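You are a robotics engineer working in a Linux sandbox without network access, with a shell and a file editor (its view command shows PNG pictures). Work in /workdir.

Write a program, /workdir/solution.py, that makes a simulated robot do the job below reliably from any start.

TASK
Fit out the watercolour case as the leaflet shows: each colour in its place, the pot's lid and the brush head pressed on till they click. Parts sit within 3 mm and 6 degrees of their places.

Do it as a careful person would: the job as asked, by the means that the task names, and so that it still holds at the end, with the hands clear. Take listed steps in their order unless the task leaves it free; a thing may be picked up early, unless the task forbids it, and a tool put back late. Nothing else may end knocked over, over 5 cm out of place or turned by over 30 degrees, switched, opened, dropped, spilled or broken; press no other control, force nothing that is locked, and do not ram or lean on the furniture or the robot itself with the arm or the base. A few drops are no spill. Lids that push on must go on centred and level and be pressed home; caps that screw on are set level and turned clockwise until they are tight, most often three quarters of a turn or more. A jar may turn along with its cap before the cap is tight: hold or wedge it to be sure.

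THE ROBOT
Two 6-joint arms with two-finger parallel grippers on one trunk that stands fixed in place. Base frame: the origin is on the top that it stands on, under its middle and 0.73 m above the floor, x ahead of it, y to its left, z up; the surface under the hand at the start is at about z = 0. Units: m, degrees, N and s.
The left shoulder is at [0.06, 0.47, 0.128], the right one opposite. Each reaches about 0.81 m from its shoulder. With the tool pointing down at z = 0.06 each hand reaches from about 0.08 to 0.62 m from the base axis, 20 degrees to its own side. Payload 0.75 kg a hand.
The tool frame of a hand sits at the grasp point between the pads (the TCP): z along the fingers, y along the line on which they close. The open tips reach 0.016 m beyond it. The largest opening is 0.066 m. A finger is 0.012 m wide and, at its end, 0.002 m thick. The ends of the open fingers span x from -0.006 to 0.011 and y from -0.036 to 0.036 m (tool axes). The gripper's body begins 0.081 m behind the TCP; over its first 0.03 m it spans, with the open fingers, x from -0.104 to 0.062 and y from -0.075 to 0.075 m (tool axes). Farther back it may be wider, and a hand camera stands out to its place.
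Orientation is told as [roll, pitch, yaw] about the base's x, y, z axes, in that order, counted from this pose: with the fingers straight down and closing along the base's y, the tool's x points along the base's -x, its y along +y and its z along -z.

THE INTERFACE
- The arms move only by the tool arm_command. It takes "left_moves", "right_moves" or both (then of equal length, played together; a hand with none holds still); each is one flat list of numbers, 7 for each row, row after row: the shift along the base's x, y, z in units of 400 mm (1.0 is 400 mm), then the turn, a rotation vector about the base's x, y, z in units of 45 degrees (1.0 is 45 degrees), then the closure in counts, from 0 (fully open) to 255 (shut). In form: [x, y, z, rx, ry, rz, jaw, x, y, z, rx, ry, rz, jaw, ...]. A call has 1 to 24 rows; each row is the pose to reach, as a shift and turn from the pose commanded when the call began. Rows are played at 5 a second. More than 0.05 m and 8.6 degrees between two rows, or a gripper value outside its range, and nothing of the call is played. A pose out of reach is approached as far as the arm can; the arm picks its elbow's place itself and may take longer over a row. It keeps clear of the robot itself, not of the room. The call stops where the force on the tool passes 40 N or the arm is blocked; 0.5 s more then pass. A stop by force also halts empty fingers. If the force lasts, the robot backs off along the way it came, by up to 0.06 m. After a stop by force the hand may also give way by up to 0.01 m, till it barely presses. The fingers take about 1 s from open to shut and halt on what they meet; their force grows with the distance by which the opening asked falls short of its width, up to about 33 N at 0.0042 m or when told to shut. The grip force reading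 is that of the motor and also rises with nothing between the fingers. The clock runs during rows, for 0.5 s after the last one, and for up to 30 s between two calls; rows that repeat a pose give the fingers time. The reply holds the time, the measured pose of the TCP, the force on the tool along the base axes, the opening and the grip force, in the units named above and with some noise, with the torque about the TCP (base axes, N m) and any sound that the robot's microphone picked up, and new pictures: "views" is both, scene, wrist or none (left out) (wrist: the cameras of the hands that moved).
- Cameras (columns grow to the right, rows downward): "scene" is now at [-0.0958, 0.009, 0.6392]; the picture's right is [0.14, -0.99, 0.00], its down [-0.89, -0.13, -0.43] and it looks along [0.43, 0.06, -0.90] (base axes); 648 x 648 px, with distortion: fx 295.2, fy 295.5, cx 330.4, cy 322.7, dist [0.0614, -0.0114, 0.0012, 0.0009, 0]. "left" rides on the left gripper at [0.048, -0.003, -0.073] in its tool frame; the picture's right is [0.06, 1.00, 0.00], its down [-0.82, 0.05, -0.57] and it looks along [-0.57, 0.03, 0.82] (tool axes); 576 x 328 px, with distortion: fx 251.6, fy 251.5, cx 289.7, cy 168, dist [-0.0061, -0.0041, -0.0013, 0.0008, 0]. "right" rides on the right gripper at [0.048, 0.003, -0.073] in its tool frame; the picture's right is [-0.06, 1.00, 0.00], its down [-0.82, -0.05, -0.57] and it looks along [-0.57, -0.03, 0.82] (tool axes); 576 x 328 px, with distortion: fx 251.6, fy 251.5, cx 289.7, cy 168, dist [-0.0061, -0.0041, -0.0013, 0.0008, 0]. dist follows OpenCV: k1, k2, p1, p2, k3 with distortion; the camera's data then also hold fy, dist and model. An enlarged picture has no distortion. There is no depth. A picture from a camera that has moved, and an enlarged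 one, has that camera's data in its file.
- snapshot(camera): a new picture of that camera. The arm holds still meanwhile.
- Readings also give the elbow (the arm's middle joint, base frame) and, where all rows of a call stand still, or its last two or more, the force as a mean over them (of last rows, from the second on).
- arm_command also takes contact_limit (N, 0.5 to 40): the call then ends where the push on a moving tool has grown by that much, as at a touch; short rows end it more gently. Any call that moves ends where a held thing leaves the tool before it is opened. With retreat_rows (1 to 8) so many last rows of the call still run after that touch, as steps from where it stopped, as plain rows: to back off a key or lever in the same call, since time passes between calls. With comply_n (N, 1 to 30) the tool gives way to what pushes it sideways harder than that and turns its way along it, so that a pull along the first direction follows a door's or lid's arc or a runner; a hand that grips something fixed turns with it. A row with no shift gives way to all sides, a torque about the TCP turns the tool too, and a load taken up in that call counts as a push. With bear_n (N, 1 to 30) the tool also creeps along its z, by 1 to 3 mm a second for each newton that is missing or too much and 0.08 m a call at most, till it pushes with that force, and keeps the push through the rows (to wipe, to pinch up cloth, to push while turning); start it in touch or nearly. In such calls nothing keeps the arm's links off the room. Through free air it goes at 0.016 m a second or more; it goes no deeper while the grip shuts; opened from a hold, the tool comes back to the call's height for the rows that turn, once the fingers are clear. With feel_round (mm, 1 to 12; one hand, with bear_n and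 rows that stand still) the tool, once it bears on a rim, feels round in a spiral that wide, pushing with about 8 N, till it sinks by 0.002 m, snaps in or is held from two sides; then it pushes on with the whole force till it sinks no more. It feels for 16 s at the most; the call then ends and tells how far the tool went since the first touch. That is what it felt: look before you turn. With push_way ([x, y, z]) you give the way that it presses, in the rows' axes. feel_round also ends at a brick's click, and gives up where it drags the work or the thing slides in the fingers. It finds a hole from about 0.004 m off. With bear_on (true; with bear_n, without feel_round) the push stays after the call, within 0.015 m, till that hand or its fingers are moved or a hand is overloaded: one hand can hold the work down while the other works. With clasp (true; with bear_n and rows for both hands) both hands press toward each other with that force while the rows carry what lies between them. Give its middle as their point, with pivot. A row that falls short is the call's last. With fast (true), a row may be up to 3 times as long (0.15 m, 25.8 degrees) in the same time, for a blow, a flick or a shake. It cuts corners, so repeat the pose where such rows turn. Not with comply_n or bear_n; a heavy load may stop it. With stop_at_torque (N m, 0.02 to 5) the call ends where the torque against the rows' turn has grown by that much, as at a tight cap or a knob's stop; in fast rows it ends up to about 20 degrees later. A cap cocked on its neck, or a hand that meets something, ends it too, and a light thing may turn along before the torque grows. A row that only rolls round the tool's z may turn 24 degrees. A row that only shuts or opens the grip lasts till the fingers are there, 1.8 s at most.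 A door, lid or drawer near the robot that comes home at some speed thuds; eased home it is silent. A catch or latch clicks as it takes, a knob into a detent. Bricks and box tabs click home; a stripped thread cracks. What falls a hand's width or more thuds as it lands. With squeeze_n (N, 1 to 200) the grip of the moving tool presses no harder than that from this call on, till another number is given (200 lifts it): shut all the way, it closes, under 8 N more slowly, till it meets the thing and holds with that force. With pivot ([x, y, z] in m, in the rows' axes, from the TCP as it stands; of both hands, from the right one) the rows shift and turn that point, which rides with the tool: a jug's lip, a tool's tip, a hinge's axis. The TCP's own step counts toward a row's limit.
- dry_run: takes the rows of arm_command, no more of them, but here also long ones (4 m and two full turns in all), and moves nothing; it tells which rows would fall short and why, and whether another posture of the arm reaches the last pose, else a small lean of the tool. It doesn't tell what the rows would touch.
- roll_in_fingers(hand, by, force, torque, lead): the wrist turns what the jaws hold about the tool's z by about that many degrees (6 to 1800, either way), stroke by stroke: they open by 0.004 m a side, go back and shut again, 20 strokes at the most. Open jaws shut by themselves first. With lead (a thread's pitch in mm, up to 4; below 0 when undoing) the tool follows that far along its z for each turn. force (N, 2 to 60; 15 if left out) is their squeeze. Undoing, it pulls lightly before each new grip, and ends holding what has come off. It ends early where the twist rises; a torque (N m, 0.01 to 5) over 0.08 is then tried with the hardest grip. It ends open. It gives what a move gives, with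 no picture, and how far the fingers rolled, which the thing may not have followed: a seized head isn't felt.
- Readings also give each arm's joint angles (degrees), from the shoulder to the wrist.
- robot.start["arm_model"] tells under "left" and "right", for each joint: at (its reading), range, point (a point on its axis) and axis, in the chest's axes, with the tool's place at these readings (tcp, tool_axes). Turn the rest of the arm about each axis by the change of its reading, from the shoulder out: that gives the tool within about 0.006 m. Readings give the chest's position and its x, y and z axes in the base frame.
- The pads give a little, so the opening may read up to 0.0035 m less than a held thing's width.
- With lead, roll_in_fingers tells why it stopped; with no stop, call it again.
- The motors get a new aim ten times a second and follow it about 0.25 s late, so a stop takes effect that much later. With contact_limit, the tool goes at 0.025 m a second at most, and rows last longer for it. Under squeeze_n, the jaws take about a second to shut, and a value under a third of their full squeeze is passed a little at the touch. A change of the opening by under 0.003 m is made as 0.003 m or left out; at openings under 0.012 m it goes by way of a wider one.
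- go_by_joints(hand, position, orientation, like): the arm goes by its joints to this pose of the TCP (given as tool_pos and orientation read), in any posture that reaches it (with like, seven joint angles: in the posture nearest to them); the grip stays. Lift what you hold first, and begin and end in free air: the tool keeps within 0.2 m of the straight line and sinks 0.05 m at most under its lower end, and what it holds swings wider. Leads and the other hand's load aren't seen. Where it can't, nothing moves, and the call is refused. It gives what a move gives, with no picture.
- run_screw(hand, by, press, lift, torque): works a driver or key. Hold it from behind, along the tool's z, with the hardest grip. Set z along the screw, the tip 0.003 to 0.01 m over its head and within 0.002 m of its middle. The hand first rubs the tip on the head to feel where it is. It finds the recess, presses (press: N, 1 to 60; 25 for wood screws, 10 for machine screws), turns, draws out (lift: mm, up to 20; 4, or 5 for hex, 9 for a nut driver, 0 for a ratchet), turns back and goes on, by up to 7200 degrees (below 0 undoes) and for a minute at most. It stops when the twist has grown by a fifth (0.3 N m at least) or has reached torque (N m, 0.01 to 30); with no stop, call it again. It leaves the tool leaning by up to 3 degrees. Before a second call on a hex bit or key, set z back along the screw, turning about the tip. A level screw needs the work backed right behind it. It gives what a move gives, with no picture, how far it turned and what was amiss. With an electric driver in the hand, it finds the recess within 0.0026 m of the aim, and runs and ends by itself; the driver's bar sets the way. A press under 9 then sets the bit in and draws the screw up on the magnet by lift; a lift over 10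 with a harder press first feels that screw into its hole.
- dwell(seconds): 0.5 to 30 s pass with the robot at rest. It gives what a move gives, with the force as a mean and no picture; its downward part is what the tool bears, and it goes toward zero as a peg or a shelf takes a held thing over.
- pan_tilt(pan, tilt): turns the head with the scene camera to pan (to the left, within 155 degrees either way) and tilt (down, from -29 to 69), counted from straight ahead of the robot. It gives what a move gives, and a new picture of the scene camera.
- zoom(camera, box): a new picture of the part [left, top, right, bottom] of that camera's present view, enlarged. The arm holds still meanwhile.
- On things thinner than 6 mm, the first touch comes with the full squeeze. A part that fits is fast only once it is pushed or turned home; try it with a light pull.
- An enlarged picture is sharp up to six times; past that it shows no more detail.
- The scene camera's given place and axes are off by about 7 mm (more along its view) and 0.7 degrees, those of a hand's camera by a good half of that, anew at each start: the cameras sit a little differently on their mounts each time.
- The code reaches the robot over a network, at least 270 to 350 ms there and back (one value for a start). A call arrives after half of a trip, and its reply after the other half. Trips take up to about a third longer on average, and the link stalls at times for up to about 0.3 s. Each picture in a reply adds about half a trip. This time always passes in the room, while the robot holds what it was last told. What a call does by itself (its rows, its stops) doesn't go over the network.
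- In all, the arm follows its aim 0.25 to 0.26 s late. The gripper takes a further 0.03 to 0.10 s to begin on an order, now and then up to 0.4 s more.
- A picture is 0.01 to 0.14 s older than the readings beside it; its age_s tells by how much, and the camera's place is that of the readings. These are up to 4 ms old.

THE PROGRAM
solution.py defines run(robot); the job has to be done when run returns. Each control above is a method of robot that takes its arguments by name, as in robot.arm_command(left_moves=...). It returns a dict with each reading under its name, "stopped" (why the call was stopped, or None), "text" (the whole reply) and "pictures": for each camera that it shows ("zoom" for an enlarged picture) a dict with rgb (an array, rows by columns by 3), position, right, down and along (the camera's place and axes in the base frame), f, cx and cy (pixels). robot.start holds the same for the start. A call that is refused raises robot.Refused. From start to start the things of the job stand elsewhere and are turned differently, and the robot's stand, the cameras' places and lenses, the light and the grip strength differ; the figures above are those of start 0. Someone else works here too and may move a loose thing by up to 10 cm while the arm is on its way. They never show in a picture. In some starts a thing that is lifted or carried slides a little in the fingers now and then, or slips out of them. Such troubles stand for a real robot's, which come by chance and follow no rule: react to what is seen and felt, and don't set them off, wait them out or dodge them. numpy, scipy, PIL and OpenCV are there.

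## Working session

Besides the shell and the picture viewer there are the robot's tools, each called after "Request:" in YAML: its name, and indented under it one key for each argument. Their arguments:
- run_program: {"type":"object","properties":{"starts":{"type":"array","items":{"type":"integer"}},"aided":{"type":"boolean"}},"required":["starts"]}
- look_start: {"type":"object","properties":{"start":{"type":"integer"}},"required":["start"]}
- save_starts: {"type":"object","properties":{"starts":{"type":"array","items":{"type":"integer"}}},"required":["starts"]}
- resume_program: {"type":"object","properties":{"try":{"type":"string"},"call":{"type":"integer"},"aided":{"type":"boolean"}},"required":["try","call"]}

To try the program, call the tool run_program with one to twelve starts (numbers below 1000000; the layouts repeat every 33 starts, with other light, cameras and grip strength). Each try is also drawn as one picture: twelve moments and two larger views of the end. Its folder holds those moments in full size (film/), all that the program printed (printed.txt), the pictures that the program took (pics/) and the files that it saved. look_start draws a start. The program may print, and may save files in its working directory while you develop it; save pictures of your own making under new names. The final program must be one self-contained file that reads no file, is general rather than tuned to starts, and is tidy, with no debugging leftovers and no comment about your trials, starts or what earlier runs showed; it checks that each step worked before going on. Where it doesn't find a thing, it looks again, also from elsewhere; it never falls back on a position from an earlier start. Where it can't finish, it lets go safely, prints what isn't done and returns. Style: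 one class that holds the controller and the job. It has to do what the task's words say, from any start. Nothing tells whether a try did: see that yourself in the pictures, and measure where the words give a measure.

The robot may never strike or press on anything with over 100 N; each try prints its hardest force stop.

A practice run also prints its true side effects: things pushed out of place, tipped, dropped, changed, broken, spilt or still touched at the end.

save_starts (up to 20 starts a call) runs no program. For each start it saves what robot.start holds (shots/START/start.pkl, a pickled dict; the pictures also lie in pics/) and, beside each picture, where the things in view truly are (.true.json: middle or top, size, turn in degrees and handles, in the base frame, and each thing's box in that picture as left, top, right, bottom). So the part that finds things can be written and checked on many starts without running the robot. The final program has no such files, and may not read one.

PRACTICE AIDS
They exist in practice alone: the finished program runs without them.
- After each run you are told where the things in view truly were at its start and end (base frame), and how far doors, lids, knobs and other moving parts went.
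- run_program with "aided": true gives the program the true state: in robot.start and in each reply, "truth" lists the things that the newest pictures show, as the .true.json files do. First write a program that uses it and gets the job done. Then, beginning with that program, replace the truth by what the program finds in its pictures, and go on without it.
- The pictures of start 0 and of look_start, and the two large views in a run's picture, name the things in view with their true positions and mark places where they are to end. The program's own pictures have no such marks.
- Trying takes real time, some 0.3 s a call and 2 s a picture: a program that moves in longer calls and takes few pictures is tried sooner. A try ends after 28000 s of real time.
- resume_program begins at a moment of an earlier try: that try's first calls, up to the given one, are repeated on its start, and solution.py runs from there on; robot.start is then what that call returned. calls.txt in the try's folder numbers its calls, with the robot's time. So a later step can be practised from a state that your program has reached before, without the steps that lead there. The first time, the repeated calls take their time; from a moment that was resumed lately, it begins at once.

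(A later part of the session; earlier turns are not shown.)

```bash
cd /workdir; cat src/g_plan.py src/h_calibrate.py src/j_run.py src/z_run.py
```

```text
    # ------------------------------------------------------------ planning

    def obstacles(self, *ignored):
        """The parts and what stands fixed: table, cleats, leaflet, wall, neighbour, robot."""
        foot = self.case.pose @ shift(-self.case.pose[2, 3] * Z)
        fixed = [solid((3000, 3000, 100), shift(-50 * Z)),
                 solid((210, 40, 44), foot), solid((40, 292, 44), foot),
                 solid((12, 425, 400), foot @ shift((195, 12, 0)) @ turn(Y, 30 * DEG) @ shift(200 * Z)),
                 solid((100, 3000, 2000), foot @ shift(415 * X)),
                 solid((330, 600, 24), foot @ shift(-725 * Y)),
                 solid((290, 600, 150), foot @ shift(-755 * Y)),
                 solid((130, 130, 1400), np.eye(4), True)]
        for arm in self.arms:
            base = shift(arm.links.shoulder * [1, 1, 0])
            fixed += [solid((216, 216, 24), base, True), solid((160, 160, 340), base, True)]
        return fixed + [thing for thing in self.things if all(thing is not i for i in ignored)]

    def strain(self, arm, tools):
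        """A cost of the arm's posture at each tool pose; infinite out of reach."""
        q = self.joints(arm, tools)
        slack = np.minimum(q - POSTURE[0], POSTURE[1] - q) / DEG
        lean = angle_between(tools[..., :3, 2], -Z) / DEG
        cost = np.exp(-slack.clip(0) / 12) @ [1, 1, 5, 1, 2, 1] + (lean / 25) ** 2
        folded = q[:, 2] > 120 * DEG
        if folded.any():
            cost[folded] += (22 - room_to_base(arm.links, q[folded])).clip(0) / 4
        return np.where((slack.min(-1) > 0) & (lean < 65), cost, np.inf)

    def grasp_costs(self, arm, model, pose, obstacles, wanted=True):
        """For each grasp of a model at this pose, its least cost and the tool pose that has it."""
        options = self.grasps[model.name]
        tools = pose @ symmetries(model)[:, None] @ options.poses
        cost = np.where(wanted & (tools[..., 2, 2] < -0.4), options.costs, np.inf)
        for lift in (0, 30):
            open_ = np.isfinite(cost)
            if open_.any():
                cost[open_] += self.strain(arm, shift(lift * Z) @ tools[open_]) / 2
        for width in np.unique(options.widths):
            open_ = np.isfinite(cost) & (options.widths == width)
            if open_.any():
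                room = clearance(tools[open_], gripper_points(width + 8), obstacles)
                cost[open_] += np.where(room > 0.3, 3 / (room.clip(0) + 0.5), np.inf)
        return cost.min(0), tools[cost.argmin(0), np.arange(cost.shape[1])]

    def is_allowed(self, arm, tool):
        """Whether the robot lets a hand come this near to its base, as a dry run tells."""
        inward = unit((arm.links.shoulder - tool[:3, 3]) * [1, 1, 0])
        outside, q = self.joints(arm, shift([60 * Z - 100 * inward, 4 * inward - 3 * Z]) @ tool)
        if room_to_base(arm.links, q) > 22:
            return True
        aims = np.vstack([np.linspace(arm.aim, outside, 12)[1:], q + lead(q, 0)])
        return "short" not in self.robot.dry_run(**self.rows(arm, aims, 85))["text"]

    def resting_poses(self, thing, near, count=200):
        """Free places where a thing can be put down, level, on the way to a point."""
        model, poses = thing.shape, []
        obstacles = [obstacle for obstacle in self.obstacles(thing, self.board)[1:]]
        hull = np.pad(model.hull, ((0, 0), (0, 1)))
        faces = [Z] if thing.pose[2, 2] > 0.4 else [Z, Z, X, Y][:3 if model.is_round else 4]
        for _ in range(12 * count):
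            pose = turn(Z, self.random.uniform(0, 2 * np.pi)) @ levelled(np.eye(4), faces[len(poses) % len(faces)])
            pose[:2, 3] = self.case.pose[:2, 3] + self.random.uniform((-230, -380), (140, 380))
            points = carry(pose, model.hull)
            ground = np.r_[self.ground(points, 6), self.ground(points, -6)]
            if np.ptp(ground) < 1 and ground[0] < 20:
                pose[2, 3] = ground[0] - points[:, 2].min()
                poses.append(pose)
        poses = np.array(poses)
        room = clearance(poses, hull, obstacles)
        detour = sum(np.linalg.norm(poses[:, :3, 3] - end, axis=1) for end in (thing.pose[:3, 3], near))
        cost = np.where(room > 10, detour / 250 + 20 / room.clip(1), np.inf)
        best = [i for i in np.argsort(cost)[:count] if np.isfinite(cost[i])]
        return poses[best], cost[best]

    def plan(self, thing, seat=None, variety=0):
        """The next transfer that brings a thing to its seat, or just aside: arm, grasp and goal.

        Random costs of up to variety lead to other grasps than those that have failed.
        """
        model, obstacles, plans = thing.shape, self.obstacles(thing), []
        picks = ends = [self.grasp_costs(arm, model, thing.pose, obstacles) for arm in self.arms]
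        for arm, (costs, tools) in zip(self.arms, picks):
            for i in np.flatnonzero(np.isfinite(costs)):
                costs[i] += 0 if self.is_allowed(arm, tools[i]) else np.inf
        whims = variety * self.random.random((2, len(picks[0][0]))) ** 0.3

        def ready(pose):
            return pose[2, 2] > 0.5 or model.is_round

        def consider(side, puts, extra, final):
            cost = picks[side][0] + puts[0] + extra + whims[side]
            best = cost.argmin()
            grasp = inverse(thing.pose) @ picks[side][1][best]
            plans.append(SimpleNamespace(
                cost=cost[best], arm=self.arms[side], grasp=grasp, final=final,
                width=self.grasps[model.name].widths[best], goal=puts[1][best] @ inverse(grasp)))

        if seat is not None:
            ends = [self.grasp_costs(arm, model, seat, obstacles) for arm in self.arms]
            for side in (0, 1) if ready(thing.pose) else ():
                consider(side, ends[side], 0, True)
        if all(plan.cost > 10 - variety / 2 for plan in plans):
            for pose, detour in zip(*self.resting_poses(thing, (thing.pose if seat is None else seat)[:3, 3])):
                puts = [self.grasp_costs(arm, model, pose, obstacles,
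                                         np.isfinite(np.minimum(pick[0], end[0])))
                        for arm, pick, end in zip(self.arms, picks, ends)]
                onward = min([25 + 10 * (1 - pose[2, 2])]
                             + [(put[0] + end[0]).min() for put, end in zip(puts, ends) if ready(pose)])
                for side in (0, 1):
                    consider(side, puts[side], 2 + detour + onward, False)
        best = min(plans, key=lambda plan: plan.cost)
        return best if np.isfinite(best.cost) else None

    def plan_rest(self, arm):
        """A free spot nearby where the arm can put down what it holds."""
        poses, costs = self.resting_poses(arm.held, arm.held.pose[:3, 3])
        tools = poses @ arm.grasp
        room = clearance(tools, gripper_points(arm.opening + 9), self.obstacles(arm.held))
        return poses[np.argmin(costs + self.strain(arm, tools).clip(0, 99) + 30 * (1 - room).clip(0))]

    # ------------------------------------------------------------ calibrating

    def viewpoints(self, arm, target, distance):
        """Tool poses from which the hand camera looks down on a point, the easiest first."""
        tools = all_pairs(turn(Z, DEG * np.arange(0, 360, 20)) @ DOWN, turn(Y, DEG * np.arange(-30, 31, 15)))
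        in_view = carry(tools @ arm.mount, distance * unit(np.array([[0, -0.3, 1.0]])))[:, 0]
        tools = shift(target - in_view) @ tools
        cost = self.strain(arm, tools)
        cost[clearance(tools, gripper_points(FULL_OPENING), self.obstacles()) < 25] = np.inf
        return tools[[i for i in np.argsort(cost) if np.isfinite(cost[i])]]

    def calibrate_mount(self, arm):
        """Finds how the hand camera sits relative to the fingertips."""
        corners = grid([0], (-45, 45), (30, -25))
        view = self.hand_view(arm, carry(self.tool(arm), corners))
        view.pose, view.free[:] = arm.mount, 1
        fingers = SimpleNamespace(shape=finger_shape(arm.opening), pose=np.eye(4))
        fingers.pose = matches(view, fingers, 9, depths=np.arange(-12, 13, 2))[0]
        fit(view, [(fingers, leeway(4, 0.3))], reaches=(6, 5, 4, 3, 2, 2))
        arm.mount = inverse(fingers.pose) @ arm.mount
        return fingers.match

    def calibrate(self, arm):
        """Fits the arm's joint offsets and base to sightings of the case from unlike postures."""
        targets = carry(self.case.pose, grid((-50, 50), (-70, 70), [11]))
        tools = np.vstack([self.viewpoints(arm, target, distance)[:14]
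                           for target in targets for distance in (215, 260)])
        postures, sightings = self.joints(arm, tools) * [3, 2, 2, 1, 1, 0.7], []
        novelty = -self.strain(arm, tools)

        def misfits(x):
            arm.offsets, arm.base = x[:6], nudged(shift(arm.links.shoulder), x[6:]) @ shift(-arm.links.shoulder)
            errors = [gap(self.tool(arm, q), tool) * np.repeat([1, 200], 3) for q, tool in sightings]
            return np.r_[np.ravel(errors), x / np.repeat([3 * DEG, 12, 1.2 * DEG], (6, 3, 3))]

        x = np.zeros(12)
            chosen = novelty.argmax()
            distances = np.linalg.norm(postures - postures[chosen], axis=1)
            novelty = np.minimum(novelty, distances) if tried else distances
            try:
                self.travel(arm, tools[chosen])
            except self.troubles as trouble:
                self.note(trouble)
            if not tried:
                self.calibrate_mount(arm)
            view = self.hand_view(arm, carry(self.case.pose, CASE.hull))
            seen = SimpleNamespace(shape=CASE, pose=self.case.pose)
            rough = len(sightings) < 3
            doubt = 1 if rough else 0.35
            seen.pose = matches(view, seen, 45 * doubt, doubt * grid(*[(-3, 0, 3)] * 2, range(-8, 9, 2)),
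                                doubt * np.arange(-14, 15, 7))[0]
            fit(view, [(seen, leeway(15, 5))], reaches=(8, 6, 5, 4, 3, 2, 2))
            if seen.match > 0.45:
                view.pose = self.case.pose @ inverse(seen.pose) @ view.pose
                self.balance(view, arm.name)
                sightings.append((arm.q, view.pose @ inverse(arm.mount)))
                x = least_squares(misfits, x, loss="soft_l1", x_scale="jac").x
                misfits(x)
            if len(sightings) == 7:
                return
        raise RuntimeError("the %s hand's camera doesn't show the case" % arm.name)

    # ------------------------------------------------------------ the job

    def loose(self):
        """The parts that are not in their places."""
        settled = [self.board, self.case] + [place.thing for place in self.places]
        return [thing for thing in self.things
                if thing.shape is not STAND and all(thing is not other for other in settled)]

    def choose(self, place):
        """The loose thing that belongs in a place, if it has been found."""
        loose = [thing for thing in self.loose() if thing.shape is place.shape]
        if place.shape is not PAN or not loose:
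            seat = self.seat(place)
            return min(loose, key=lambda thing: np.linalg.norm((thing.pose - seat)[:3, 3]), default=None)
        vacant = [other.paint for other in self.places if other.shape is PAN and not other.thing]
        misfits = np.array([thing.paints.min(0)[vacant] for thing in loose])
        for row, column in zip(*linear_sum_assignment(misfits)):
            rivals = np.sum(misfits[row] < misfits[row, column] + 1) - 1
            if vacant[column] == place.paint and (len(loose) == len(vacant) or not rivals):
                if loose[row].paints[:, place.paint].argmin():
                    turn_over(loose[row])
                return loose[row]
        return None

    def nearest_to(self, thing, pose, room):
        """The loose thing that comes nearest to this one at a pose, if it leaves less than room."""
        hull = np.pad(thing.shape.hull, ((0, 0), (0, 1)))
        near = [(clearance(pose[None], hull, [other])[0], other)
                for other in self.loose() if other is not thing]
        least, other = min(near, key=lambda entry: entry[0], default=(room, None))
        return other if least < room else None

    def advance(self, place):
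        """Makes one transfer: of the part that belongs in a place, or of one that is in its way."""
        if not self.choose(place):
            self.look_around(place)
        thing, seat = self.choose(place), self.seat(place)
        variety = np.clip(place.tries - 2, 0, 6)
        place.tries += 1
        plan = self.plan(thing, seat, variety)
        blocker = self.nearest_to(thing, seat, 1 if plan else 25)
        if not plan and not blocker:
            blocker = self.nearest_to(thing, thing.pose, 25)
        if blocker:
            thing, plan = blocker, self.plan(blocker, None, variety)
        if not plan:
            raise RuntimeError("the fingers can't get at the %s" % place.name)
        planned = thing.pose
        self.approach(thing, plan)
        mistaken = not blocker and self.choose(place) is not thing
        shifted, turned = np.linalg.norm(gap(thing.pose, planned).reshape(2, 3), axis=1)
        if mistaken or shifted > 6 or turned > 6 * DEG * min(thing.looks, 4):
            return
        if not blocker and np.linalg.norm((thing.pose - seat)[:3, 3]) < 6:
            if self.check(plan.arm, thing, place):
                return
        self.take(thing, plan)
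        if plan.final:
            self.put_in(plan.arm, plan.goal, place)
            self.check(plan.arm, thing, place)
        else:
            self.put_down(plan.arm, plan.goal)

    def free_hand(self, arm, gently=True):
        """Gets a hand clear after a step went wrong, and sets down what it still holds."""
        self.play(arm, np.array([arm.aim] * 4))
        if arm.held and arm.opening > arm.width - 7:
            if gently:
                self.reach(arm, shift(25 * Z) @ self.tool(arm), 5, 8, 2)
                arm.held.pose = self.tool(arm) @ inverse(arm.grasp)
                self.put_down(arm, self.plan_rest(arm))
            else:
                self.let_go(arm)
        arm.held = None
        self.grip(arm, min(arm.opening + 9, FULL_OPENING))
        self.reach(arm, shift(40 * Z) @ self.tool(arm), 5, 8, 2)

    def recover(self):
        """Frees the hands, and looks at everything anew."""
        for attempt in range(5):
            try:
                for arm in self.arms:
                    if not arm.parked:
                        self.free_hand(arm, gently=attempt < 3)
                return self.survey()
            except self.troubles as trouble:
                self.note(trouble)
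        raise RuntimeError("the hands can't get clear")

    def succeeds(self, step, *arguments):
        """Takes a step of the job, and recovers if it goes wrong."""
        try:
            step(*arguments)
            return True
        except self.troubles as trouble:
            self.note(trouble)
            self.recover()
            return False

    def fill(self, place):
        """Makes a few transfers toward filling a place."""
        for _ in range(4):
            due = place.base.thing and not place.thing and self.time < TIME_LIMIT
            if not due or not self.succeeds(self.advance, place):
                break

    def check_closely(self, place):
        """Takes a hand camera to a filled place to check it anew."""
        place.thing.pose = self.seat(place)
        arm = self.view_from_side(place.thing.pose[:3, 3], 150)
        if arm:
            self.check(arm, place.thing, place)

    def review(self):
        """Looks over the case, first with the scene camera, and reopens the places that are wrong."""
        self.make_room(None)
        self.follow_case()
        filled = [place for place in self.places if place.thing]
        doubted = []
        for place in [place for place in filled if all(other.base is not place for other in filled)]:
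            view = self.scene_view(self.seat(place)[:3, 3], place.shape.half.max() + 12)
            if not self.sits(self.balance(view, "scene"), place.thing, place):
                doubted.append(place)
        for place in doubted:
            self.check_closely(place)
        self.make_room(None)

    def note(self, trouble):
        print("Trying again:", trouble)

    def prepare(self):
        self.make_room(None)
        self.find_case()
        for arm in self.arms:
            self.calibrate(arm)
            self.park(arm)
        self.recover()

    def withdraw(self):
        """Lets go of everything and takes the hands away, as far as that can be done."""
        for arm in self.arms:
            for gently in (True, False):
                try:
                    if self.case and not arm.parked:
                        self.free_hand(arm, gently)
                        self.park(arm)
                except self.troubles as trouble:
                    self.note(trouble)

    def run(self):
        try:
            self.prepare()
            for _ in range(4):
                for model in CARRIER, PAN, DISH, BLOCK, POT, LID, HANDLE, HEAD:
                    for place in 4 * [place for place in self.places if place.shape is model]:
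                        self.fill(place)
                if self.succeeds(self.review) and all(place.thing for place in self.places):
                    return print("The case is fitted out.")
        except self.troubles as trouble:
            print("Giving up:", trouble)
        self.withdraw()
        print("Not done:", ", ".join(place.name for place in self.places if not place.thing) or "anything")

def run(robot):
    Job(robot).run()
```

```bash
cd /workdir; cat src/i_handle.py
```

```text
    # ------------------------------------------------------------ handling

    def look_at(self, arm, *boxes):
        """A hand view of some (model, pose, margin) boxes."""
        corners = [carry(pose, grid((-1, 1), (-1, 1), (-1, 1)) * (model.half + [margin, margin, 0]))
                   for model, pose, margin in boxes]
        return self.balance(self.hand_view(arm, np.vstack(corners)), arm.name)

    def refind(self, arm, thing):
        """Measures a loose thing with the hand camera, near where it was last seen."""
        model, others = thing.shape, [other for other in self.things if other is not thing]
        view = self.look_at(arm, (model, thing.pose, 22))
        poses = [thing.pose]
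        if model is CARRIER:
            poses += [thing.pose @ shift(way * CELL_PITCH * X) for way in (1, -1)]
        if model is PAN:
            poses += [thing.pose @ turn(X, np.pi)]
        seen = best_of(self.examine(view, model, pose, others, 10) for pose in poses)
        if seen.score < model.sure + 0.1 or not lies_flat(seen.pose):
            spots = self.candidates(view, model, thing.pose[:3, 3], 20)
            seen = best_of([seen, self.examine(view, model, levelled(seen.pose), others),
                            *self.detect(spots, model, 1, others)])
        thing.score = seen.score
        if not is_likely(seen):
            raise RuntimeError("the %s is not where it was" % model.name)
        if model is PAN:
            self.read_paint(view, thing, seen, others)
        thing.pose = nearest_twin(model, seen.pose, thing.pose)

    def read_paint(self, view, pan, seen, others):
        """Adds to what is known of a pan's paint; the paint's outline also tells which face has it."""
        reverse = self.examine(view, PAN, seen.pose @ turn(X, np.pi), others)
        if abs(unit((view.pose - seen.pose)[:3, 3]) @ seen.pose[:3, 2]) > 0.6:
            seen.paints += 12 * np.clip([[-1], [1]] * np.array(seen.match - reverse.match), 0, 0.2)
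        if seen.pose[:3, 2] @ pan.pose[:3, 2] < 0:
            turn_over(seen)
        pan.paints = np.minimum(pan.paints, pan.paints[::-1] + 1.5) + seen.paints

    def approach(self, thing, plan):
        """Brings the hand before a thing and looks at it."""
        arm, tool, obstacles = plan.arm, thing.pose @ plan.grasp, self.obstacles(thing)
        opening = next((opening for opening in np.minimum(plan.width + np.array([18, 13]), FULL_OPENING)
                        if clearance(tool[None], gripper_points(opening), obstacles) > 2), plan.width + 8)
        self.make_room(arm)
        self.grip(arm, opening)
        back = (60 if thing.shape is CARRIER else 32) + self.standing_out(thing.shape, plan.grasp)
        self.travel(arm, tool @ shift(-back * Z))
        self.refind(arm, thing)
        thing.looks += 1

    def standing_out(self, model, grasp):
        """How far a gripped thing reaches up between the fingers."""
        points = carry(inverse(grasp), model.hull)
        return -points[np.abs(points[:, 0]) < 14, 2].min()

    def take(self, thing, plan):
        """Grips a thing and lifts it."""
        arm, tool = plan.arm, thing.pose @ plan.grasp
        self.reach(arm, tool @ shift(-(5 + self.standing_out(thing.shape, plan.grasp)) * Z), 1.3)
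        self.reach(arm, tool, 1.0, 6, 4)
        self.move(arm, arm.q)
        self.grip(arm, 0, squeeze_n=thing.shape.squeeze)
        off = gap(inverse(self.tool(arm)) @ thing.pose, inverse(plan.grasp))
        arm.grasp = inverse(nudged(inverse(plan.grasp), off * [1, 0, 1, 0, 1, 0]))
        arm.held, arm.width, thing.looks = thing, plan.width, 0
        if not plan.width - 7 < arm.opening < plan.width + 2.5:
            raise RuntimeError("the fingers closed to %.0f mm on the %s" % (arm.opening, thing.shape.name))
        self.reach(arm, shift(30 * Z) @ self.tool(arm), 5, 10)

    def measure_grasp(self, arm, others=()):
        """Finds how the held thing sits between the fingers."""
        thing = arm.held
        view = self.look_at(arm, (thing.shape, self.tool(arm) @ inverse(arm.grasp), 12))
        tool = self.tool(arm)
        before = thing.pose = tool @ inverse(arm.grasp)
        for extent, roll, pitch, depth in ((8, 2, 15, 6), (3, 1.5, 5, 3)):
            turns = spin(tool, grid((-roll, 0, roll), np.linspace(-pitch, pitch, 9), [0]))
            starts = [*matches(view, thing, extent, turns, np.linspace(-depth, depth, 5), others, 3),
                      *shift(spin(tool, grid((-1.5, 1.5), [0], (-1.5, 1.5)))) @ thing.pose, thing.pose]
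            fit_best(view, thing, starts, [(thing, leeway((1.5, 0.5, 1), (0.7, 3, 0.7), tool))], others)
            if thing.match > 0.55 and np.linalg.norm((thing.pose - before)[:3, 3]) < 2:
                break
        if thing.match < 0.3:
            raise RuntimeError("the %s is not seen in the hand" % thing.shape.name)
        thing.pose = nearest_twin(thing.shape, thing.pose, before)
        arm.grasp = inverse(thing.pose) @ tool

    def register(self, arm, place):
        """Corrects the arm's calibration, for the moment, on what the hand camera shows around a place."""
        base = place.base.thing
        view = self.look_at(arm, (place.shape, self.seat(place), 45))
        if arm.held:
            arm.held.pose = self.tool(arm) @ inverse(arm.grasp)
        priors = [(self.case, None)]
        if base is not self.case:
            base.pose = self.seat(place.base)
            priors.append((base, leeway((0.8, 0.8, 0.3), (0.2, 0.2, 0.5) if base.shape is CARRIER else 1)))
        latest, starts = view.pose, [view.pose]
        for thing, _ in priors:
            found = matches(view, thing, 9, grid([0], [0], (-1, 0, 1)), (-4, -2, 0, 2, 4), self.things, 3)
            starts += [*(thing.pose @ inverse(found) @ latest)]
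        view.pose = inverse(arm.drift) @ latest
        fit_best(view, view, starts, priors, self.things, leeway((3, 3, 1.2), (0.25, 0.25, 0.7)))
        arm.drift = view.pose @ inverse(latest) @ arm.drift

    def seat(self, place):
        return place.base.thing.pose @ place.seat

    def lower(self, arm, goal, height):
        """Lowers the held thing, as far as it goes, to a height above a pose; returns its height."""
        self.move(arm, self.joints(arm, shift(height * Z) @ goal @ arm.grasp), 2.5, free=False)
        return self.height(arm, goal)

    def height(self, arm, goal):
        return (self.tool(arm) @ inverse(arm.grasp) - goal)[2, 3]

    def pushing_aim(self, arm, goal, force):
        """Joint aims under which the soft arm pushes the held thing straight down toward a pose."""
        q = self.joints(arm, shift(self.height(arm, goal) * Z) @ goal @ arm.grasp)
        give = -self.slopes(arm, inverse(arm.grasp))[2] / STIFFNESS
        return q + lead(q, np.array([0, 0.9, 0.9, 0, 0, 0])) + arm.bias + force * give

    def press(self, arm, goal):
        """Presses the held thing home, harder by steps, till it has clicked."""
        for force in range(6, 48, 4):
            if arm.clicked or arm.force[2] > 33:
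                break
            if self.height(arm, goal) < -4:
                raise RuntimeError("the %s has missed its seat" % arm.held.shape.name)
            self.play(arm, np.linspace(arm.aim, self.pushing_aim(arm, goal, force), 3)[[1, 2, 2]])

    def let_go(self, arm):
        thing, width = arm.held, max(arm.opening, arm.width)
        self.move(arm, arm.q, free=False)
        thing.pose, arm.held = self.tool(arm) @ inverse(arm.grasp), None
        self.grip(arm, width + 8)
        back = self.standing_out(thing.shape, arm.grasp)
        self.reach(arm, self.tool(arm) @ shift(-(back + 6) * Z), 3, 8, 2)
        self.reach(arm, self.tool(arm) @ shift(-30 * Z), 5, 20, 2)

    def put_down(self, arm, goal):
        """Sets the held thing down on a free spot."""
        self.travel(arm, shift(18 * Z) @ goal @ arm.grasp)
        self.measure_grasp(arm)
        self.reach(arm, shift(6 * Z) @ goal @ arm.grasp, 1.5)
        for height in (-3, -6, -9):
            if self.lower(arm, goal, height) > height + 2:
                break
        thing = arm.held
        self.let_go(arm)
        thing.pose = shift((goal - thing.pose)[2, 3] * Z) @ thing.pose

    def aim_at(self, arm, place, goal):
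        """Looks at the held thing and at its place; returns the pose that it is to have there."""
        self.measure_grasp(arm)
        self.register(arm, place)
        goal = nearest_twin(place.shape, self.seat(place), goal)
        tool = (goal @ arm.grasp)[None]
        room = clearance(tool, gripper_points(arm.width + 6), self.obstacles(arm.held))
        if room[0] < -2 or np.isinf(self.strain(arm, tool)[0]):
            raise RuntimeError("the %s sits badly in the hand" % place.name)
        return goal

    def plunge(self, arm, goal, place):
        """Lines the held thing up over the rim of its seat and dips it in by the shoulder."""
        if self.height(arm, goal) < place.depth + 1.5:
            self.move(arm, self.swung(arm, arm.q, place.depth + 4.5 - self.height(arm, goal)), 2.5, free=False)
        rim = self.joints(arm, shift(place.depth * Z) @ goal @ arm.grasp)
        above = np.clip(self.height(arm, goal) - place.depth, 2.5, 4.5)
        self.reach(arm, self.tool(arm, self.swung(arm, rim, above)), 0.4 + 0.2 * place.play, tries=6, upright=0.25)
        self.move(arm, self.swung(arm, arm.q, place.depth - 4 - self.height(arm, goal)), 2.5, free=False)

    def rub(self, arm, goal, radius, centre):
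        """Slides the held thing round on the rim, by the wrist alone, so that it can drop in.

        Returns the centre for the next round, which makes up for where this one has ended.
        """
        model = arm.held.shape
        foot = shift(-model.half[2] * Z)
        radii = radius + np.r_[-1.2, np.linspace(-0.7, 0, 16), -radius * np.array([0.3, 0.6, 1])]
        angles = np.arange(len(radii)) * np.pi / 4
        spiral = centre + turn(Z, angles)[:, :2, 0] * radii[:, None]
        aims = np.tile(self.pushing_aim(arm, goal, 3.5), (len(radii), 1))
        aims[:, 3:5] += spiral @ np.linalg.inv(self.slopes(arm, inverse(arm.grasp) @ foot)[:2, 3:5]).T
        aims[:, 5] += (model is CARRIER) * 0.4 * DEG * radii * np.sin(1.5 * angles)
        self.play(arm, aims)
        astray = ((self.tool(arm) @ inverse(arm.grasp) - goal) @ foot)[:2, 3]
        return np.clip(centre - 0.7 * astray, -2.5, 2.5)

    def has_entered(self, arm, goal, place):
        return self.height(arm, goal) < place.depth - (2.7 if place.shape is CARRIER else 2)

    def push_home(self, arm, goal, place):
        """Takes the held thing down into the seat that it has entered; tells whether it gets there."""
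        may_cock = place.depth > 10 and not place.snaps
        if may_cock:
            self.measure_grasp(arm, [self.case])
        for height in np.arange(place.depth - 7, -5, -4):
            if self.height(arm, goal) < 0.8 or self.lower(arm, goal, height) > height + 4:
                break
        if place.snaps:
            self.press(arm, goal)
            return arm.clicked or self.height(arm, goal) < 1
        if may_cock:
            self.measure_grasp(arm, [self.case])
        lean = angle_between((self.tool(arm) @ inverse(arm.grasp))[:3, 2], goal[:3, 2])
        return self.height(arm, goal) < 3 and lean < 4 * DEG

    def put_in(self, arm, goal, place):
        """Puts the held thing into its place, by what the hand camera shows of both."""
        self.travel(arm, shift((place.depth + 20) * Z) @ goal @ arm.grasp)
        goal = self.aim_at(arm, place, goal)
        self.reach(arm, shift((place.depth + 6) * Z) @ goal @ arm.grasp, 1.5)
        arm.clicked, correction, centre = False, np.zeros(3), np.zeros(2)
        for attempt in range(8):
            goal = shift(correction) @ self.aim_at(arm, place, goal)
            if not self.has_entered(arm, goal, place):
                self.plunge(arm, goal, place)
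            if not self.has_entered(arm, goal, place):
                sight = (self.tool(arm) @ arm.mount - goal)[:3, 3] - (place.depth - place.shape.half[2]) * Z
                step = 0.7 * np.clip(self.height(arm, goal) - place.depth + 0.2, -1, 2) * sight / sight[2]
                correction, goal = correction + step, shift(step) @ goal
            for radius in (2.2, 3, 3.8, 4.6)[:attempt + 3]:
                if not self.has_entered(arm, goal, place):
                    centre = self.rub(arm, goal, radius, centre)
            if self.has_entered(arm, goal, place):
                if self.push_home(arm, goal, place):
                    place.clicked = arm.clicked
                    return self.let_go(arm)
                self.reach(arm, shift((place.depth + 6) * Z) @ goal @ arm.grasp, 1.5, 5)
        raise RuntimeError("the %s doesn't go in" % place.name)

    def sits(self, view, thing, place):
        """Measures a thing near a place, and tells whether it sits in it."""
        expected, others = thing.pose, self.things
        seat = nearest_twin(thing.shape, self.seat(place), expected)
        starts = [*matches(view, thing, 5, others=others, count=2), expected, seat]
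        fit_best(view, thing, starts, [(thing, leeway((2, 2, 1), (1.5, 1.5, 3)))], others)
        if thing.match < 0.5:
            thing.pose = expected
            return False
        if place.shape is PAN:
            misfits = paint_misfits(view, thing, others)
            thing.paints = thing.paints + misfits
            if max(misfits[0, place.paint], thing.paints[0, place.paint] - thing.paints.min()) > 1.5:
                return False
        off = gap(nearest_twin(thing.shape, thing.pose, seat), seat) / (1 + place.snaps)
        proud = off[2] > min(0.3 + place.depth / 3, 2.4)
        if proud or np.linalg.norm(off[:2]) > 2.2 or np.linalg.norm(off[3:]) > 4 * DEG:
            return False
        thing.pose = self.seat(place)
        return True

    def check(self, arm, thing, place):
        """Looks whether a thing sits in its place, and notes the place as filled or vacant."""
        self.register(arm, place)
        view = self.look_at(arm, (thing.shape, self.seat(place), 15))
        done = self.sits(view, thing, place) and (place.clicked or not place.snaps)
        place.thing = thing if done else None
        return done
```

Request:
run_program:
  starts: [0,1,5,10,35,37,40,42]
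  aided: true

```text
start 0: the program ran to its end; ended at 1760 s after 935 calls; force stops 0; side effects: none; picture: runs/034_start0/film.png
truly, at the start (base frame, m): pan carrier middle [0.512, -0.074, 0.018], turned -91.0 degrees; pan carrier middle [0.185, -0.22, 0.013], turned -91.0 degrees; yellow paint pan middle [0.213, 0.203, 0.019], turned 167.0 degrees; orange paint pan middle [0.177, 0.283, 0.007], turned 138.0 degrees; red paint pan middle [0.3, 0.349, 0.019], turned -46.0 degrees; pink paint pan middle [0.394, 0.52, 0.007], turned -74.0 degrees; purple paint pan middle [0.209, 0.091, 0.019], turned 162.0 degrees; blue paint pan middle [0.259, 0.456, 0.019], turned -21.0 degrees; teal paint pan middle [0.226, 0.272, 0.019], turned 163.0 degrees; green paint pan middle [0.545, 0.379, 0.007], turned 55.0 degrees; beige paint pan middle [0.32, 0.455, 0.019], turned 7.0 degrees; brown paint pan middle [0.464, 0.502, 0.014], turned -58.0 degrees; grey paint pan middle [0.539, 0.423, 0.01], turned 154.0 degrees; black paint pan middle [0.388, 0.455, 0.019], turned 28.0 degrees; mixing dish middle [0.372, -0.171, 0.021], turned 10.0 degrees; blotting block middle [0.28, -0.168, 0.023], turned 167.0 degrees
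truly, at the end (base frame, m): pan carrier middle [0.418, 0.119, 0.039], turned -90.0 degrees; pan carrier middle [0.358, 0.12, 0.039], turned 90.0 degrees; yellow paint pan middle [0.418, 0.184, 0.047], turned 90.0 degrees; orange paint pan middle [0.418, 0.158, 0.047], turned 90.0 degrees; red paint pan middle [0.418, 0.132, 0.047], turned -91.0 degrees; pink paint pan middle [0.418, 0.106, 0.047], turned 90.0 degrees; purple paint pan middle [0.418, 0.08, 0.047], turned 90.0 degrees; blue paint pan middle [0.418, 0.054, 0.047], turned 90.0 degrees; teal paint pan middle [0.358, 0.185, 0.047], turned 90.0 degrees; green paint pan middle [0.358, 0.159, 0.047], turned -91.0 degrees; beige paint pan middle [0.358, 0.133, 0.047], turned -90.0 degrees; brown paint pan middle [0.358, 0.107, 0.047], turned 90.0 degrees; grey paint pan middle [0.358, 0.081, 0.047], turned 90.0 degrees; black paint pan middle [0.358, 0.055, 0.047], turned -90.0 degrees; mixing dish middle [0.3, 0.169, 0.04], turned -49.0 degrees; blotting block middle [0.299, 0.094, 0.041], turned 90.0 degrees
The case is fitted out.

start 1: the program ran to its end; ended at 1288 s after 809 calls; force stops 0; side effects: none; picture: runs/034_start1/film.png
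truly, at the start (base frame, m): pan carrier middle [0.471, -0.199, 0.018], turned 82.0 degrees; pan carrier middle [0.405, -0.183, 0.018], turned -90.0 degrees; yellow paint pan middle [0.34, 0.5, 0.015], turned -145.0 degrees; orange paint pan middle [0.205, 0.328, 0.019], turned 159.0 degrees; red paint pan middle [0.539, 0.415, 0.007], turned 172.0 degrees; pink paint pan middle [0.242, 0.513, 0.007], turned 30.0 degrees; purple paint pan middle [0.389, 0.467, 0.019], turned 173.0 degrees; blue paint pan middle [0.389, 0.349, 0.019], turned -96.0 degrees; teal paint pan middle [0.221, 0.396, 0.019], turned 170.0 degrees; green paint pan middle [0.291, 0.453, 0.019], turned 76.0 degrees; beige paint pan middle [0.324, 0.26, 0.019], turned 42.0 degrees; brown paint pan middle [0.435, 0.471, 0.019], turned 10.0 degrees; grey paint pan middle [0.49, 0.406, 0.019], turned 25.0 degrees; black paint pan middle [0.163, 0.222, 0.007], turned 93.0 degrees; mixing dish middle [0.32, -0.135, 0.021], turned -169.0 degrees; blotting block middle [0.206, 0.141, 0.023], turned -31.0 degrees
truly, at the end (base frame, m): pan carrier middle [0.358, 0.12, 0.039], turned 90.0 degrees; pan carrier middle [0.418, 0.121, 0.039], turned -90.0 degrees; yellow paint pan middle [0.418, 0.185, 0.047], turned 90.0 degrees; orange paint pan middle [0.418, 0.159, 0.047], turned 90.0 degrees; red paint pan middle [0.418, 0.134, 0.047], turned 90.0 degrees; pink paint pan middle [0.418, 0.108, 0.047], turned 90.0 degrees; purple paint pan middle [0.418, 0.081, 0.047], turned 90.0 degrees; blue paint pan middle [0.419, 0.056, 0.047], turned 90.0 degrees; teal paint pan middle [0.358, 0.185, 0.047], turned 90.0 degrees; green paint pan middle [0.357, 0.159, 0.047], turned -90.0 degrees; beige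 paint pan middle [0.357, 0.134, 0.047], turned -90.0 degrees; brown paint pan middle [0.357, 0.108, 0.047], turned -90.0 degrees; grey paint pan middle [0.357, 0.082, 0.047], turned -90.0 degrees; black paint pan middle [0.357, 0.056, 0.047], turned 90.0 degrees; mixing dish middle [0.3, 0.17, 0.04], turned -76.0 degrees; blotting block middle [0.301, 0.094, 0.041], turned -90.0 degrees
The case is fitted out.

start 5: the program ran to its end; ended at 1828 s after 968 calls; force stops 0; side effects: none; picture: runs/034_start5/film.png
truly, at the start (base frame, m): pan carrier middle [0.475, -0.133, 0.018], turned -90.0 degrees; pan carrier middle [0.405, -0.133, 0.018], turned -90.0 degrees; yellow paint pan middle [0.321, 0.549, 0.015], turned 42.0 degrees; orange paint pan middle [0.179, 0.524, 0.007], turned 116.0 degrees; red paint pan middle [0.535, 0.302, 0.016], turned 98.0 degrees; pink paint pan middle [0.26, 0.396, 0.019], turned -31.0 degrees; purple paint pan middle [0.426, 0.558, 0.012], turned -162.0 degrees; blue paint pan middle [0.514, 0.562, 0.01], turned 134.0 degrees; teal paint pan middle [0.514, 0.48, 0.019], turned -79.0 degrees; green paint pan middle [0.429, 0.337, 0.019], turned -18.0 degrees; beige paint pan middle [0.161, 0.289, 0.007], turned -109.0 degrees; brown paint pan middle [0.16, 0.203, 0.007], turned -55.0 degrees; grey paint pan middle [0.418, 0.472, 0.019], turned 96.0 degrees; black paint pan middle [0.313, 0.46, 0.019], turned -9.0 degrees; mixing dish middle [0.156, -0.065, 0.009], turned -51.0 degrees; blotting block middle [0.327, -0.121, 0.023], turned -157.0 degrees
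truly, at the end (base frame, m): pan carrier middle [0.357, 0.17, 0.039], turned -90.0 degrees; pan carrier middle [0.417, 0.17, 0.039], turned -90.0 degrees; yellow paint pan middle [0.417, 0.235, 0.047], turned -90.0 degrees; orange paint pan middle [0.417, 0.209, 0.047], turned 90.0 degrees; red paint pan middle [0.417, 0.182, 0.047], turned -90.0 degrees; pink paint pan middle [0.418, 0.157, 0.047], turned -90.0 degrees; purple paint pan middle [0.417, 0.131, 0.047], turned 90.0 degrees; blue paint pan middle [0.417, 0.105, 0.047], turned 90.0 degrees; teal paint pan middle [0.357, 0.235, 0.047], turned -90.0 degrees; green paint pan middle [0.358, 0.209, 0.047], turned -90.0 degrees; beige paint pan middle [0.357, 0.184, 0.047], turned -90.0 degrees; brown paint pan middle [0.358, 0.157, 0.047], turned -90.0 degrees; grey paint pan middle [0.357, 0.131, 0.047], turned 90.0 degrees; black paint pan middle [0.357, 0.105, 0.047], turned -90.0 degrees; mixing dish middle [0.299, 0.22, 0.04], turned -87.0 degrees; blotting block middle [0.3, 0.143, 0.041], turned -90.0 degrees
The case is fitted out.

start 10: the program ran to its end; ended at 1628 s after 882 calls; force stops 0; side effects: none; picture: runs/034_start10/film.png
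truly, at the start (base frame, m): pan carrier middle [0.475, -0.133, 0.018], turned -90.0 degrees; pan carrier middle [0.405, -0.133, 0.018], turned -90.0 degrees; yellow paint pan middle [0.211, 0.081, 0.019], turned 3.0 degrees; orange paint pan middle [0.365, 0.443, 0.019], turned -17.0 degrees; red paint pan middle [0.171, 0.319, 0.007], turned 36.0 degrees; pink paint pan middle [0.323, 0.501, 0.019], turned 44.0 degrees; purple paint pan middle [0.421, 0.499, 0.019], turned 11.0 degrees; blue paint pan middle [0.483, 0.242, 0.019], turned -7.0 degrees; teal paint pan middle [0.495, 0.371, 0.019], turned 174.0 degrees; green paint pan middle [0.226, 0.343, 0.019], turned 172.0 degrees; beige paint pan middle [0.518, 0.008, 0.019], turned 126.0 degrees; brown paint pan middle [0.397, 0.594, 0.007], turned -107.0 degrees; grey paint pan middle [0.415, 0.447, 0.019], turned -63.0 degrees; black paint pan middle [0.174, 0.4, 0.007], turned 103.0 degrees; mixing dish middle [0.566, -0.163, 0.009], turned -97.0 degrees; blotting block middle [0.166, 0.137, 0.011], turned -157.0 degrees
truly, at the end (base frame, m): pan carrier middle [0.417, 0.172, 0.039], turned 90.0 degrees; pan carrier middle [0.357, 0.17, 0.039], turned -90.0 degrees; yellow paint pan middle [0.416, 0.237, 0.047], turned -90.0 degrees; orange paint pan middle [0.416, 0.21, 0.047], turned -90.0 degrees; red paint pan middle [0.416, 0.185, 0.047], turned -90.0 degrees; pink paint pan middle [0.416, 0.159, 0.047], turned -90.0 degrees; purple paint pan middle [0.417, 0.133, 0.047], turned -90.0 degrees; blue paint pan middle [0.417, 0.107, 0.047], turned -89.0 degrees; teal paint pan middle [0.357, 0.235, 0.047], turned -90.0 degrees; green paint pan middle [0.357, 0.209, 0.047], turned 90.0 degrees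; beige paint pan middle [0.357, 0.183, 0.047], turned 90.0 degrees; brown paint pan middle [0.357, 0.157, 0.047], turned 91.0 degrees; grey paint pan middle [0.358, 0.131, 0.047], turned -90.0 degrees; black paint pan middle [0.358, 0.105, 0.047], turned 91.0 degrees; mixing dish middle [0.299, 0.22, 0.04], turned -83.0 degrees; blotting block middle [0.3, 0.144, 0.041], turned -90.0 degrees
The case is fitted out.

start 35: the program ran to its end; ended at 1922 s after 1014 calls; force stops 3, the hardest at 47 N; side effects: none; picture: runs/034_start35/film.png
truly, at the start (base frame, m): pan carrier middle [0.522, -0.249, 0.018], turned 26.0 degrees; pan carrier middle [0.391, -0.242, 0.018], turned -98.0 degrees; yellow paint pan middle [0.457, 0.3, 0.019], turned -40.0 degrees; orange paint pan middle [0.525, 0.485, 0.017], turned -108.0 degrees; red paint pan middle [0.356, 0.498, 0.015], turned -180.0 degrees; pink paint pan middle [0.187, 0.346, 0.013], turned 114.0 degrees; purple paint pan middle [0.372, 0.285, 0.019], turned -78.0 degrees; blue paint pan middle [0.34, 0.438, 0.019], turned 152.0 degrees; teal paint pan middle [0.242, 0.514, 0.007], turned 128.0 degrees; green paint pan middle [0.418, 0.362, 0.019], turned -16.0 degrees; beige paint pan middle [0.209, 0.085, 0.019], turned 9.0 degrees; brown paint pan middle [0.202, 0.206, 0.019], turned 28.0 degrees; grey paint pan middle [0.159, 0.264, 0.007], turned -117.0 degrees; black paint pan middle [0.393, 0.546, 0.007], turned -142.0 degrees; mixing dish middle [0.32, -0.104, 0.021], turned -147.0 degrees; blotting block middle [0.176, -0.162, 0.017], turned -167.0 degrees
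truly, at the end (base frame, m): pan carrier middle [0.357, 0.119, 0.039], turned 90.0 degrees; pan carrier middle [0.418, 0.12, 0.039], turned -90.0 degrees; yellow paint pan middle [0.417, 0.185, 0.047], turned -90.0 degrees; orange paint pan middle [0.417, 0.159, 0.047], turned 90.0 degrees; red paint pan middle [0.417, 0.133, 0.047], turned -90.0 degrees; pink paint pan middle [0.417, 0.107, 0.047], turned -90.0 degrees; purple paint pan middle [0.418, 0.081, 0.047], turned -90.0 degrees; blue paint pan middle [0.417, 0.055, 0.047], turned 90.0 degrees; teal paint pan middle [0.357, 0.185, 0.047], turned 90.0 degrees; green paint pan middle [0.358, 0.158, 0.047], turned -90.0 degrees; beige paint pan middle [0.357, 0.132, 0.047], turned -91.0 degrees; brown paint pan middle [0.357, 0.106, 0.047], turned -90.0 degrees; grey paint pan middle [0.357, 0.08, 0.047], turned 90.0 degrees; black paint pan middle [0.357, 0.054, 0.047], turned 90.0 degrees; mixing dish middle [0.3, 0.17, 0.04], turned 93.0 degrees; blotting block middle [0.3, 0.094, 0.041], turned 90.0 degrees
The case is fitted out.

start 37: the program ran to its end; ended at 1322 s after 713 calls; force stops 0; side effects: none; picture: runs/034_start37/film.png
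truly, at the start (base frame, m): pan carrier middle [0.543, -0.291, 0.015], turned 59.0 degrees; pan carrier middle [0.405, -0.233, 0.018], turned -90.0 degrees; yellow paint pan middle [0.176, 0.021, 0.007], turned 174.0 degrees; orange paint pan middle [0.506, 0.459, 0.012], turned -35.0 degrees; red paint pan middle [0.481, 0.139, 0.019], turned -85.0 degrees; pink paint pan middle [0.188, 0.265, 0.014], turned 75.0 degrees; purple paint pan middle [0.413, 0.478, 0.007], turned 114.0 degrees; blue paint pan middle [0.267, 0.313, 0.019], turned -164.0 degrees; teal paint pan middle [0.216, 0.149, 0.019], turned -60.0 degrees; green paint pan middle [0.541, 0.335, 0.007], turned -145.0 degrees; beige paint pan middle [0.484, 0.054, 0.019], turned 98.0 degrees; brown paint pan middle [0.379, 0.422, 0.019], turned -1.0 degrees; grey paint pan middle [0.505, 0.185, 0.019], turned -49.0 degrees; black paint pan middle [0.465, 0.288, 0.019], turned 58.0 degrees; mixing dish middle [0.205, -0.073, 0.021], turned -20.0 degrees; blotting block middle [0.239, -0.214, 0.023], turned 135.0 degrees
truly, at the end (base frame, m): pan carrier middle [0.358, 0.07, 0.039], turned 90.0 degrees; pan carrier middle [0.418, 0.07, 0.039], turned 90.0 degrees; yellow paint pan middle [0.418, 0.135, 0.047], turned 89.0 degrees; orange paint pan middle [0.418, 0.109, 0.047], turned -90.0 degrees; red paint pan middle [0.418, 0.083, 0.047], turned -90.0 degrees; pink paint pan middle [0.418, 0.058, 0.047], turned -90.0 degrees; purple paint pan middle [0.418, 0.031, 0.047], turned -90.0 degrees; blue paint pan middle [0.418, 0.005, 0.047], turned -90.0 degrees; teal paint pan middle [0.358, 0.135, 0.047], turned -90.0 degrees; green paint pan middle [0.358, 0.109, 0.047], turned 90.0 degrees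; beige paint pan middle [0.358, 0.083, 0.047], turned 90.0 degrees; brown paint pan middle [0.357, 0.058, 0.047], turned -89.0 degrees; grey paint pan middle [0.357, 0.032, 0.047], turned -91.0 degrees; black paint pan middle [0.357, 0.006, 0.047], turned 90.0 degrees; mixing dish middle [0.301, 0.12, 0.041], turned -79.0 degrees; blotting block middle [0.301, 0.045, 0.041], turned -90.0 degrees
The case is fitted out.

start 40: the program ran to its end; ended at 1403 s after 733 calls; force stops 0; side effects: none; picture: runs/034_start40/film.png
truly, at the start (base frame, m): pan carrier middle [0.543, -0.255, 0.015], turned -169.0 degrees; pan carrier middle [0.405, -0.183, 0.018], turned -90.0 degrees; yellow paint pan middle [0.366, 0.464, 0.019], turned -154.0 degrees; orange paint pan middle [0.42, 0.362, 0.019], turned -136.0 degrees; red paint pan middle [0.219, 0.417, 0.019], turned 17.0 degrees; pink paint pan middle [0.47, 0.44, 0.019], turned -89.0 degrees; purple paint pan middle [0.479, 0.537, 0.007], turned 77.0 degrees; blue paint pan middle [0.519, 0.484, 0.019], turned -5.0 degrees; teal paint pan middle [0.553, 0.374, 0.007], turned -145.0 degrees; green paint pan middle [0.266, 0.489, 0.019], turned -111.0 degrees; beige paint pan middle [0.416, 0.526, 0.007], turned -138.0 degrees; brown paint pan middle [0.193, 0.168, 0.015], turned -135.0 degrees; grey paint pan middle [0.364, 0.342, 0.019], turned -93.0 degrees; black paint pan middle [0.499, 0.215, 0.019], turned -54.0 degrees; mixing dish middle [0.5, -0.072, 0.021], turned 89.0 degrees; blotting block middle [0.181, 0.104, 0.018], turned 141.0 degrees
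truly, at the end (base frame, m): pan carrier middle [0.416, 0.119, 0.039], turned -90.0 degrees; pan carrier middle [0.356, 0.12, 0.039], turned 90.0 degrees; yellow paint pan middle [0.416, 0.184, 0.047], turned 89.0 degrees; orange paint pan middle [0.416, 0.158, 0.047], turned 90.0 degrees; red paint pan middle [0.416, 0.133, 0.047], turned 90.0 degrees; pink paint pan middle [0.416, 0.107, 0.047], turned -90.0 degrees; purple paint pan middle [0.415, 0.081, 0.047], turned 89.0 degrees; blue paint pan middle [0.415, 0.055, 0.047], turned -90.0 degrees; teal paint pan middle [0.356, 0.184, 0.047], turned 90.0 degrees; green paint pan middle [0.356, 0.159, 0.047], turned 90.0 degrees; beige paint pan middle [0.356, 0.132, 0.047], turned 90.0 degrees; brown paint pan middle [0.356, 0.107, 0.047], turned -91.0 degrees; grey paint pan middle [0.355, 0.081, 0.047], turned -90.0 degrees; black paint pan middle [0.355, 0.055, 0.047], turned -90.0 degrees; mixing dish middle [0.21, -0.017, 0.021], turned -60.0 degrees; blotting block middle [0.18, 0.104, 0.018], turned 141.0 degrees

start 42: the program ran to its end; ended at 2673 s after 1381 calls; force stops 0; side effects: none; picture: runs/034_start42/film.png
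truly, at the start (base frame, m): pan carrier middle [0.61, -0.215, 0.006], turned -89.0 degrees; pan carrier middle [0.4, -0.133, 0.018], turned -17.0 degrees; yellow paint pan middle [0.503, 0.208, 0.019], turned 135.0 degrees; orange paint pan middle [0.377, 0.499, 0.015], turned 49.0 degrees; red paint pan middle [0.16, 0.317, 0.007], turned 11.0 degrees; pink paint pan middle [0.415, 0.401, 0.019], turned 54.0 degrees; purple paint pan middle [0.215, 0.514, 0.007], turned -20.0 degrees; blue paint pan middle [0.226, 0.444, 0.019], turned 47.0 degrees; teal paint pan middle [0.442, 0.334, 0.019], turned -130.0 degrees; green paint pan middle [0.438, 0.245, 0.019], turned 179.0 degrees; beige paint pan middle [0.493, 0.373, 0.019], turned -170.0 degrees; brown paint pan middle [0.518, 0.489, 0.019], turned -85.0 degrees; grey paint pan middle [0.25, 0.348, 0.019], turned 42.0 degrees; black paint pan middle [0.296, 0.509, 0.01], turned 111.0 degrees; mixing dish middle [0.168, -0.088, 0.009], turned 161.0 degrees; blotting block middle [0.201, 0.089, 0.023], turned -119.0 degrees
truly, at the end (base frame, m): pan carrier middle [0.357, 0.119, 0.039], turned -90.0 degrees; pan carrier middle [0.417, 0.119, 0.039], turned 90.0 degrees; yellow paint pan middle [0.416, 0.184, 0.047], turned 90.0 degrees; orange paint pan middle [0.416, 0.158, 0.047], turned -90.0 degrees; red paint pan middle [0.416, 0.132, 0.047], turned 90.0 degrees; pink paint pan middle [0.416, 0.106, 0.047], turned 90.0 degrees; purple paint pan middle [0.416, 0.08, 0.047], turned -90.0 degrees; blue paint pan middle [0.416, 0.054, 0.047], turned -90.0 degrees; teal paint pan middle [0.356, 0.184, 0.047], turned 90.0 degrees; green paint pan middle [0.356, 0.158, 0.047], turned -90.0 degrees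; beige paint pan middle [0.356, 0.132, 0.047], turned 90.0 degrees; brown paint pan middle [0.356, 0.106, 0.047], turned -90.0 degrees; grey paint pan middle [0.357, 0.08, 0.047], turned 90.0 degrees; black paint pan middle [0.356, 0.054, 0.047], turned 90.0 degrees; mixing dish middle [0.298, 0.167, 0.043], turned 49.0 degrees; blotting block middle [0.298, 0.092, 0.041], turned -90.0 degrees
The case is fitted out.
```

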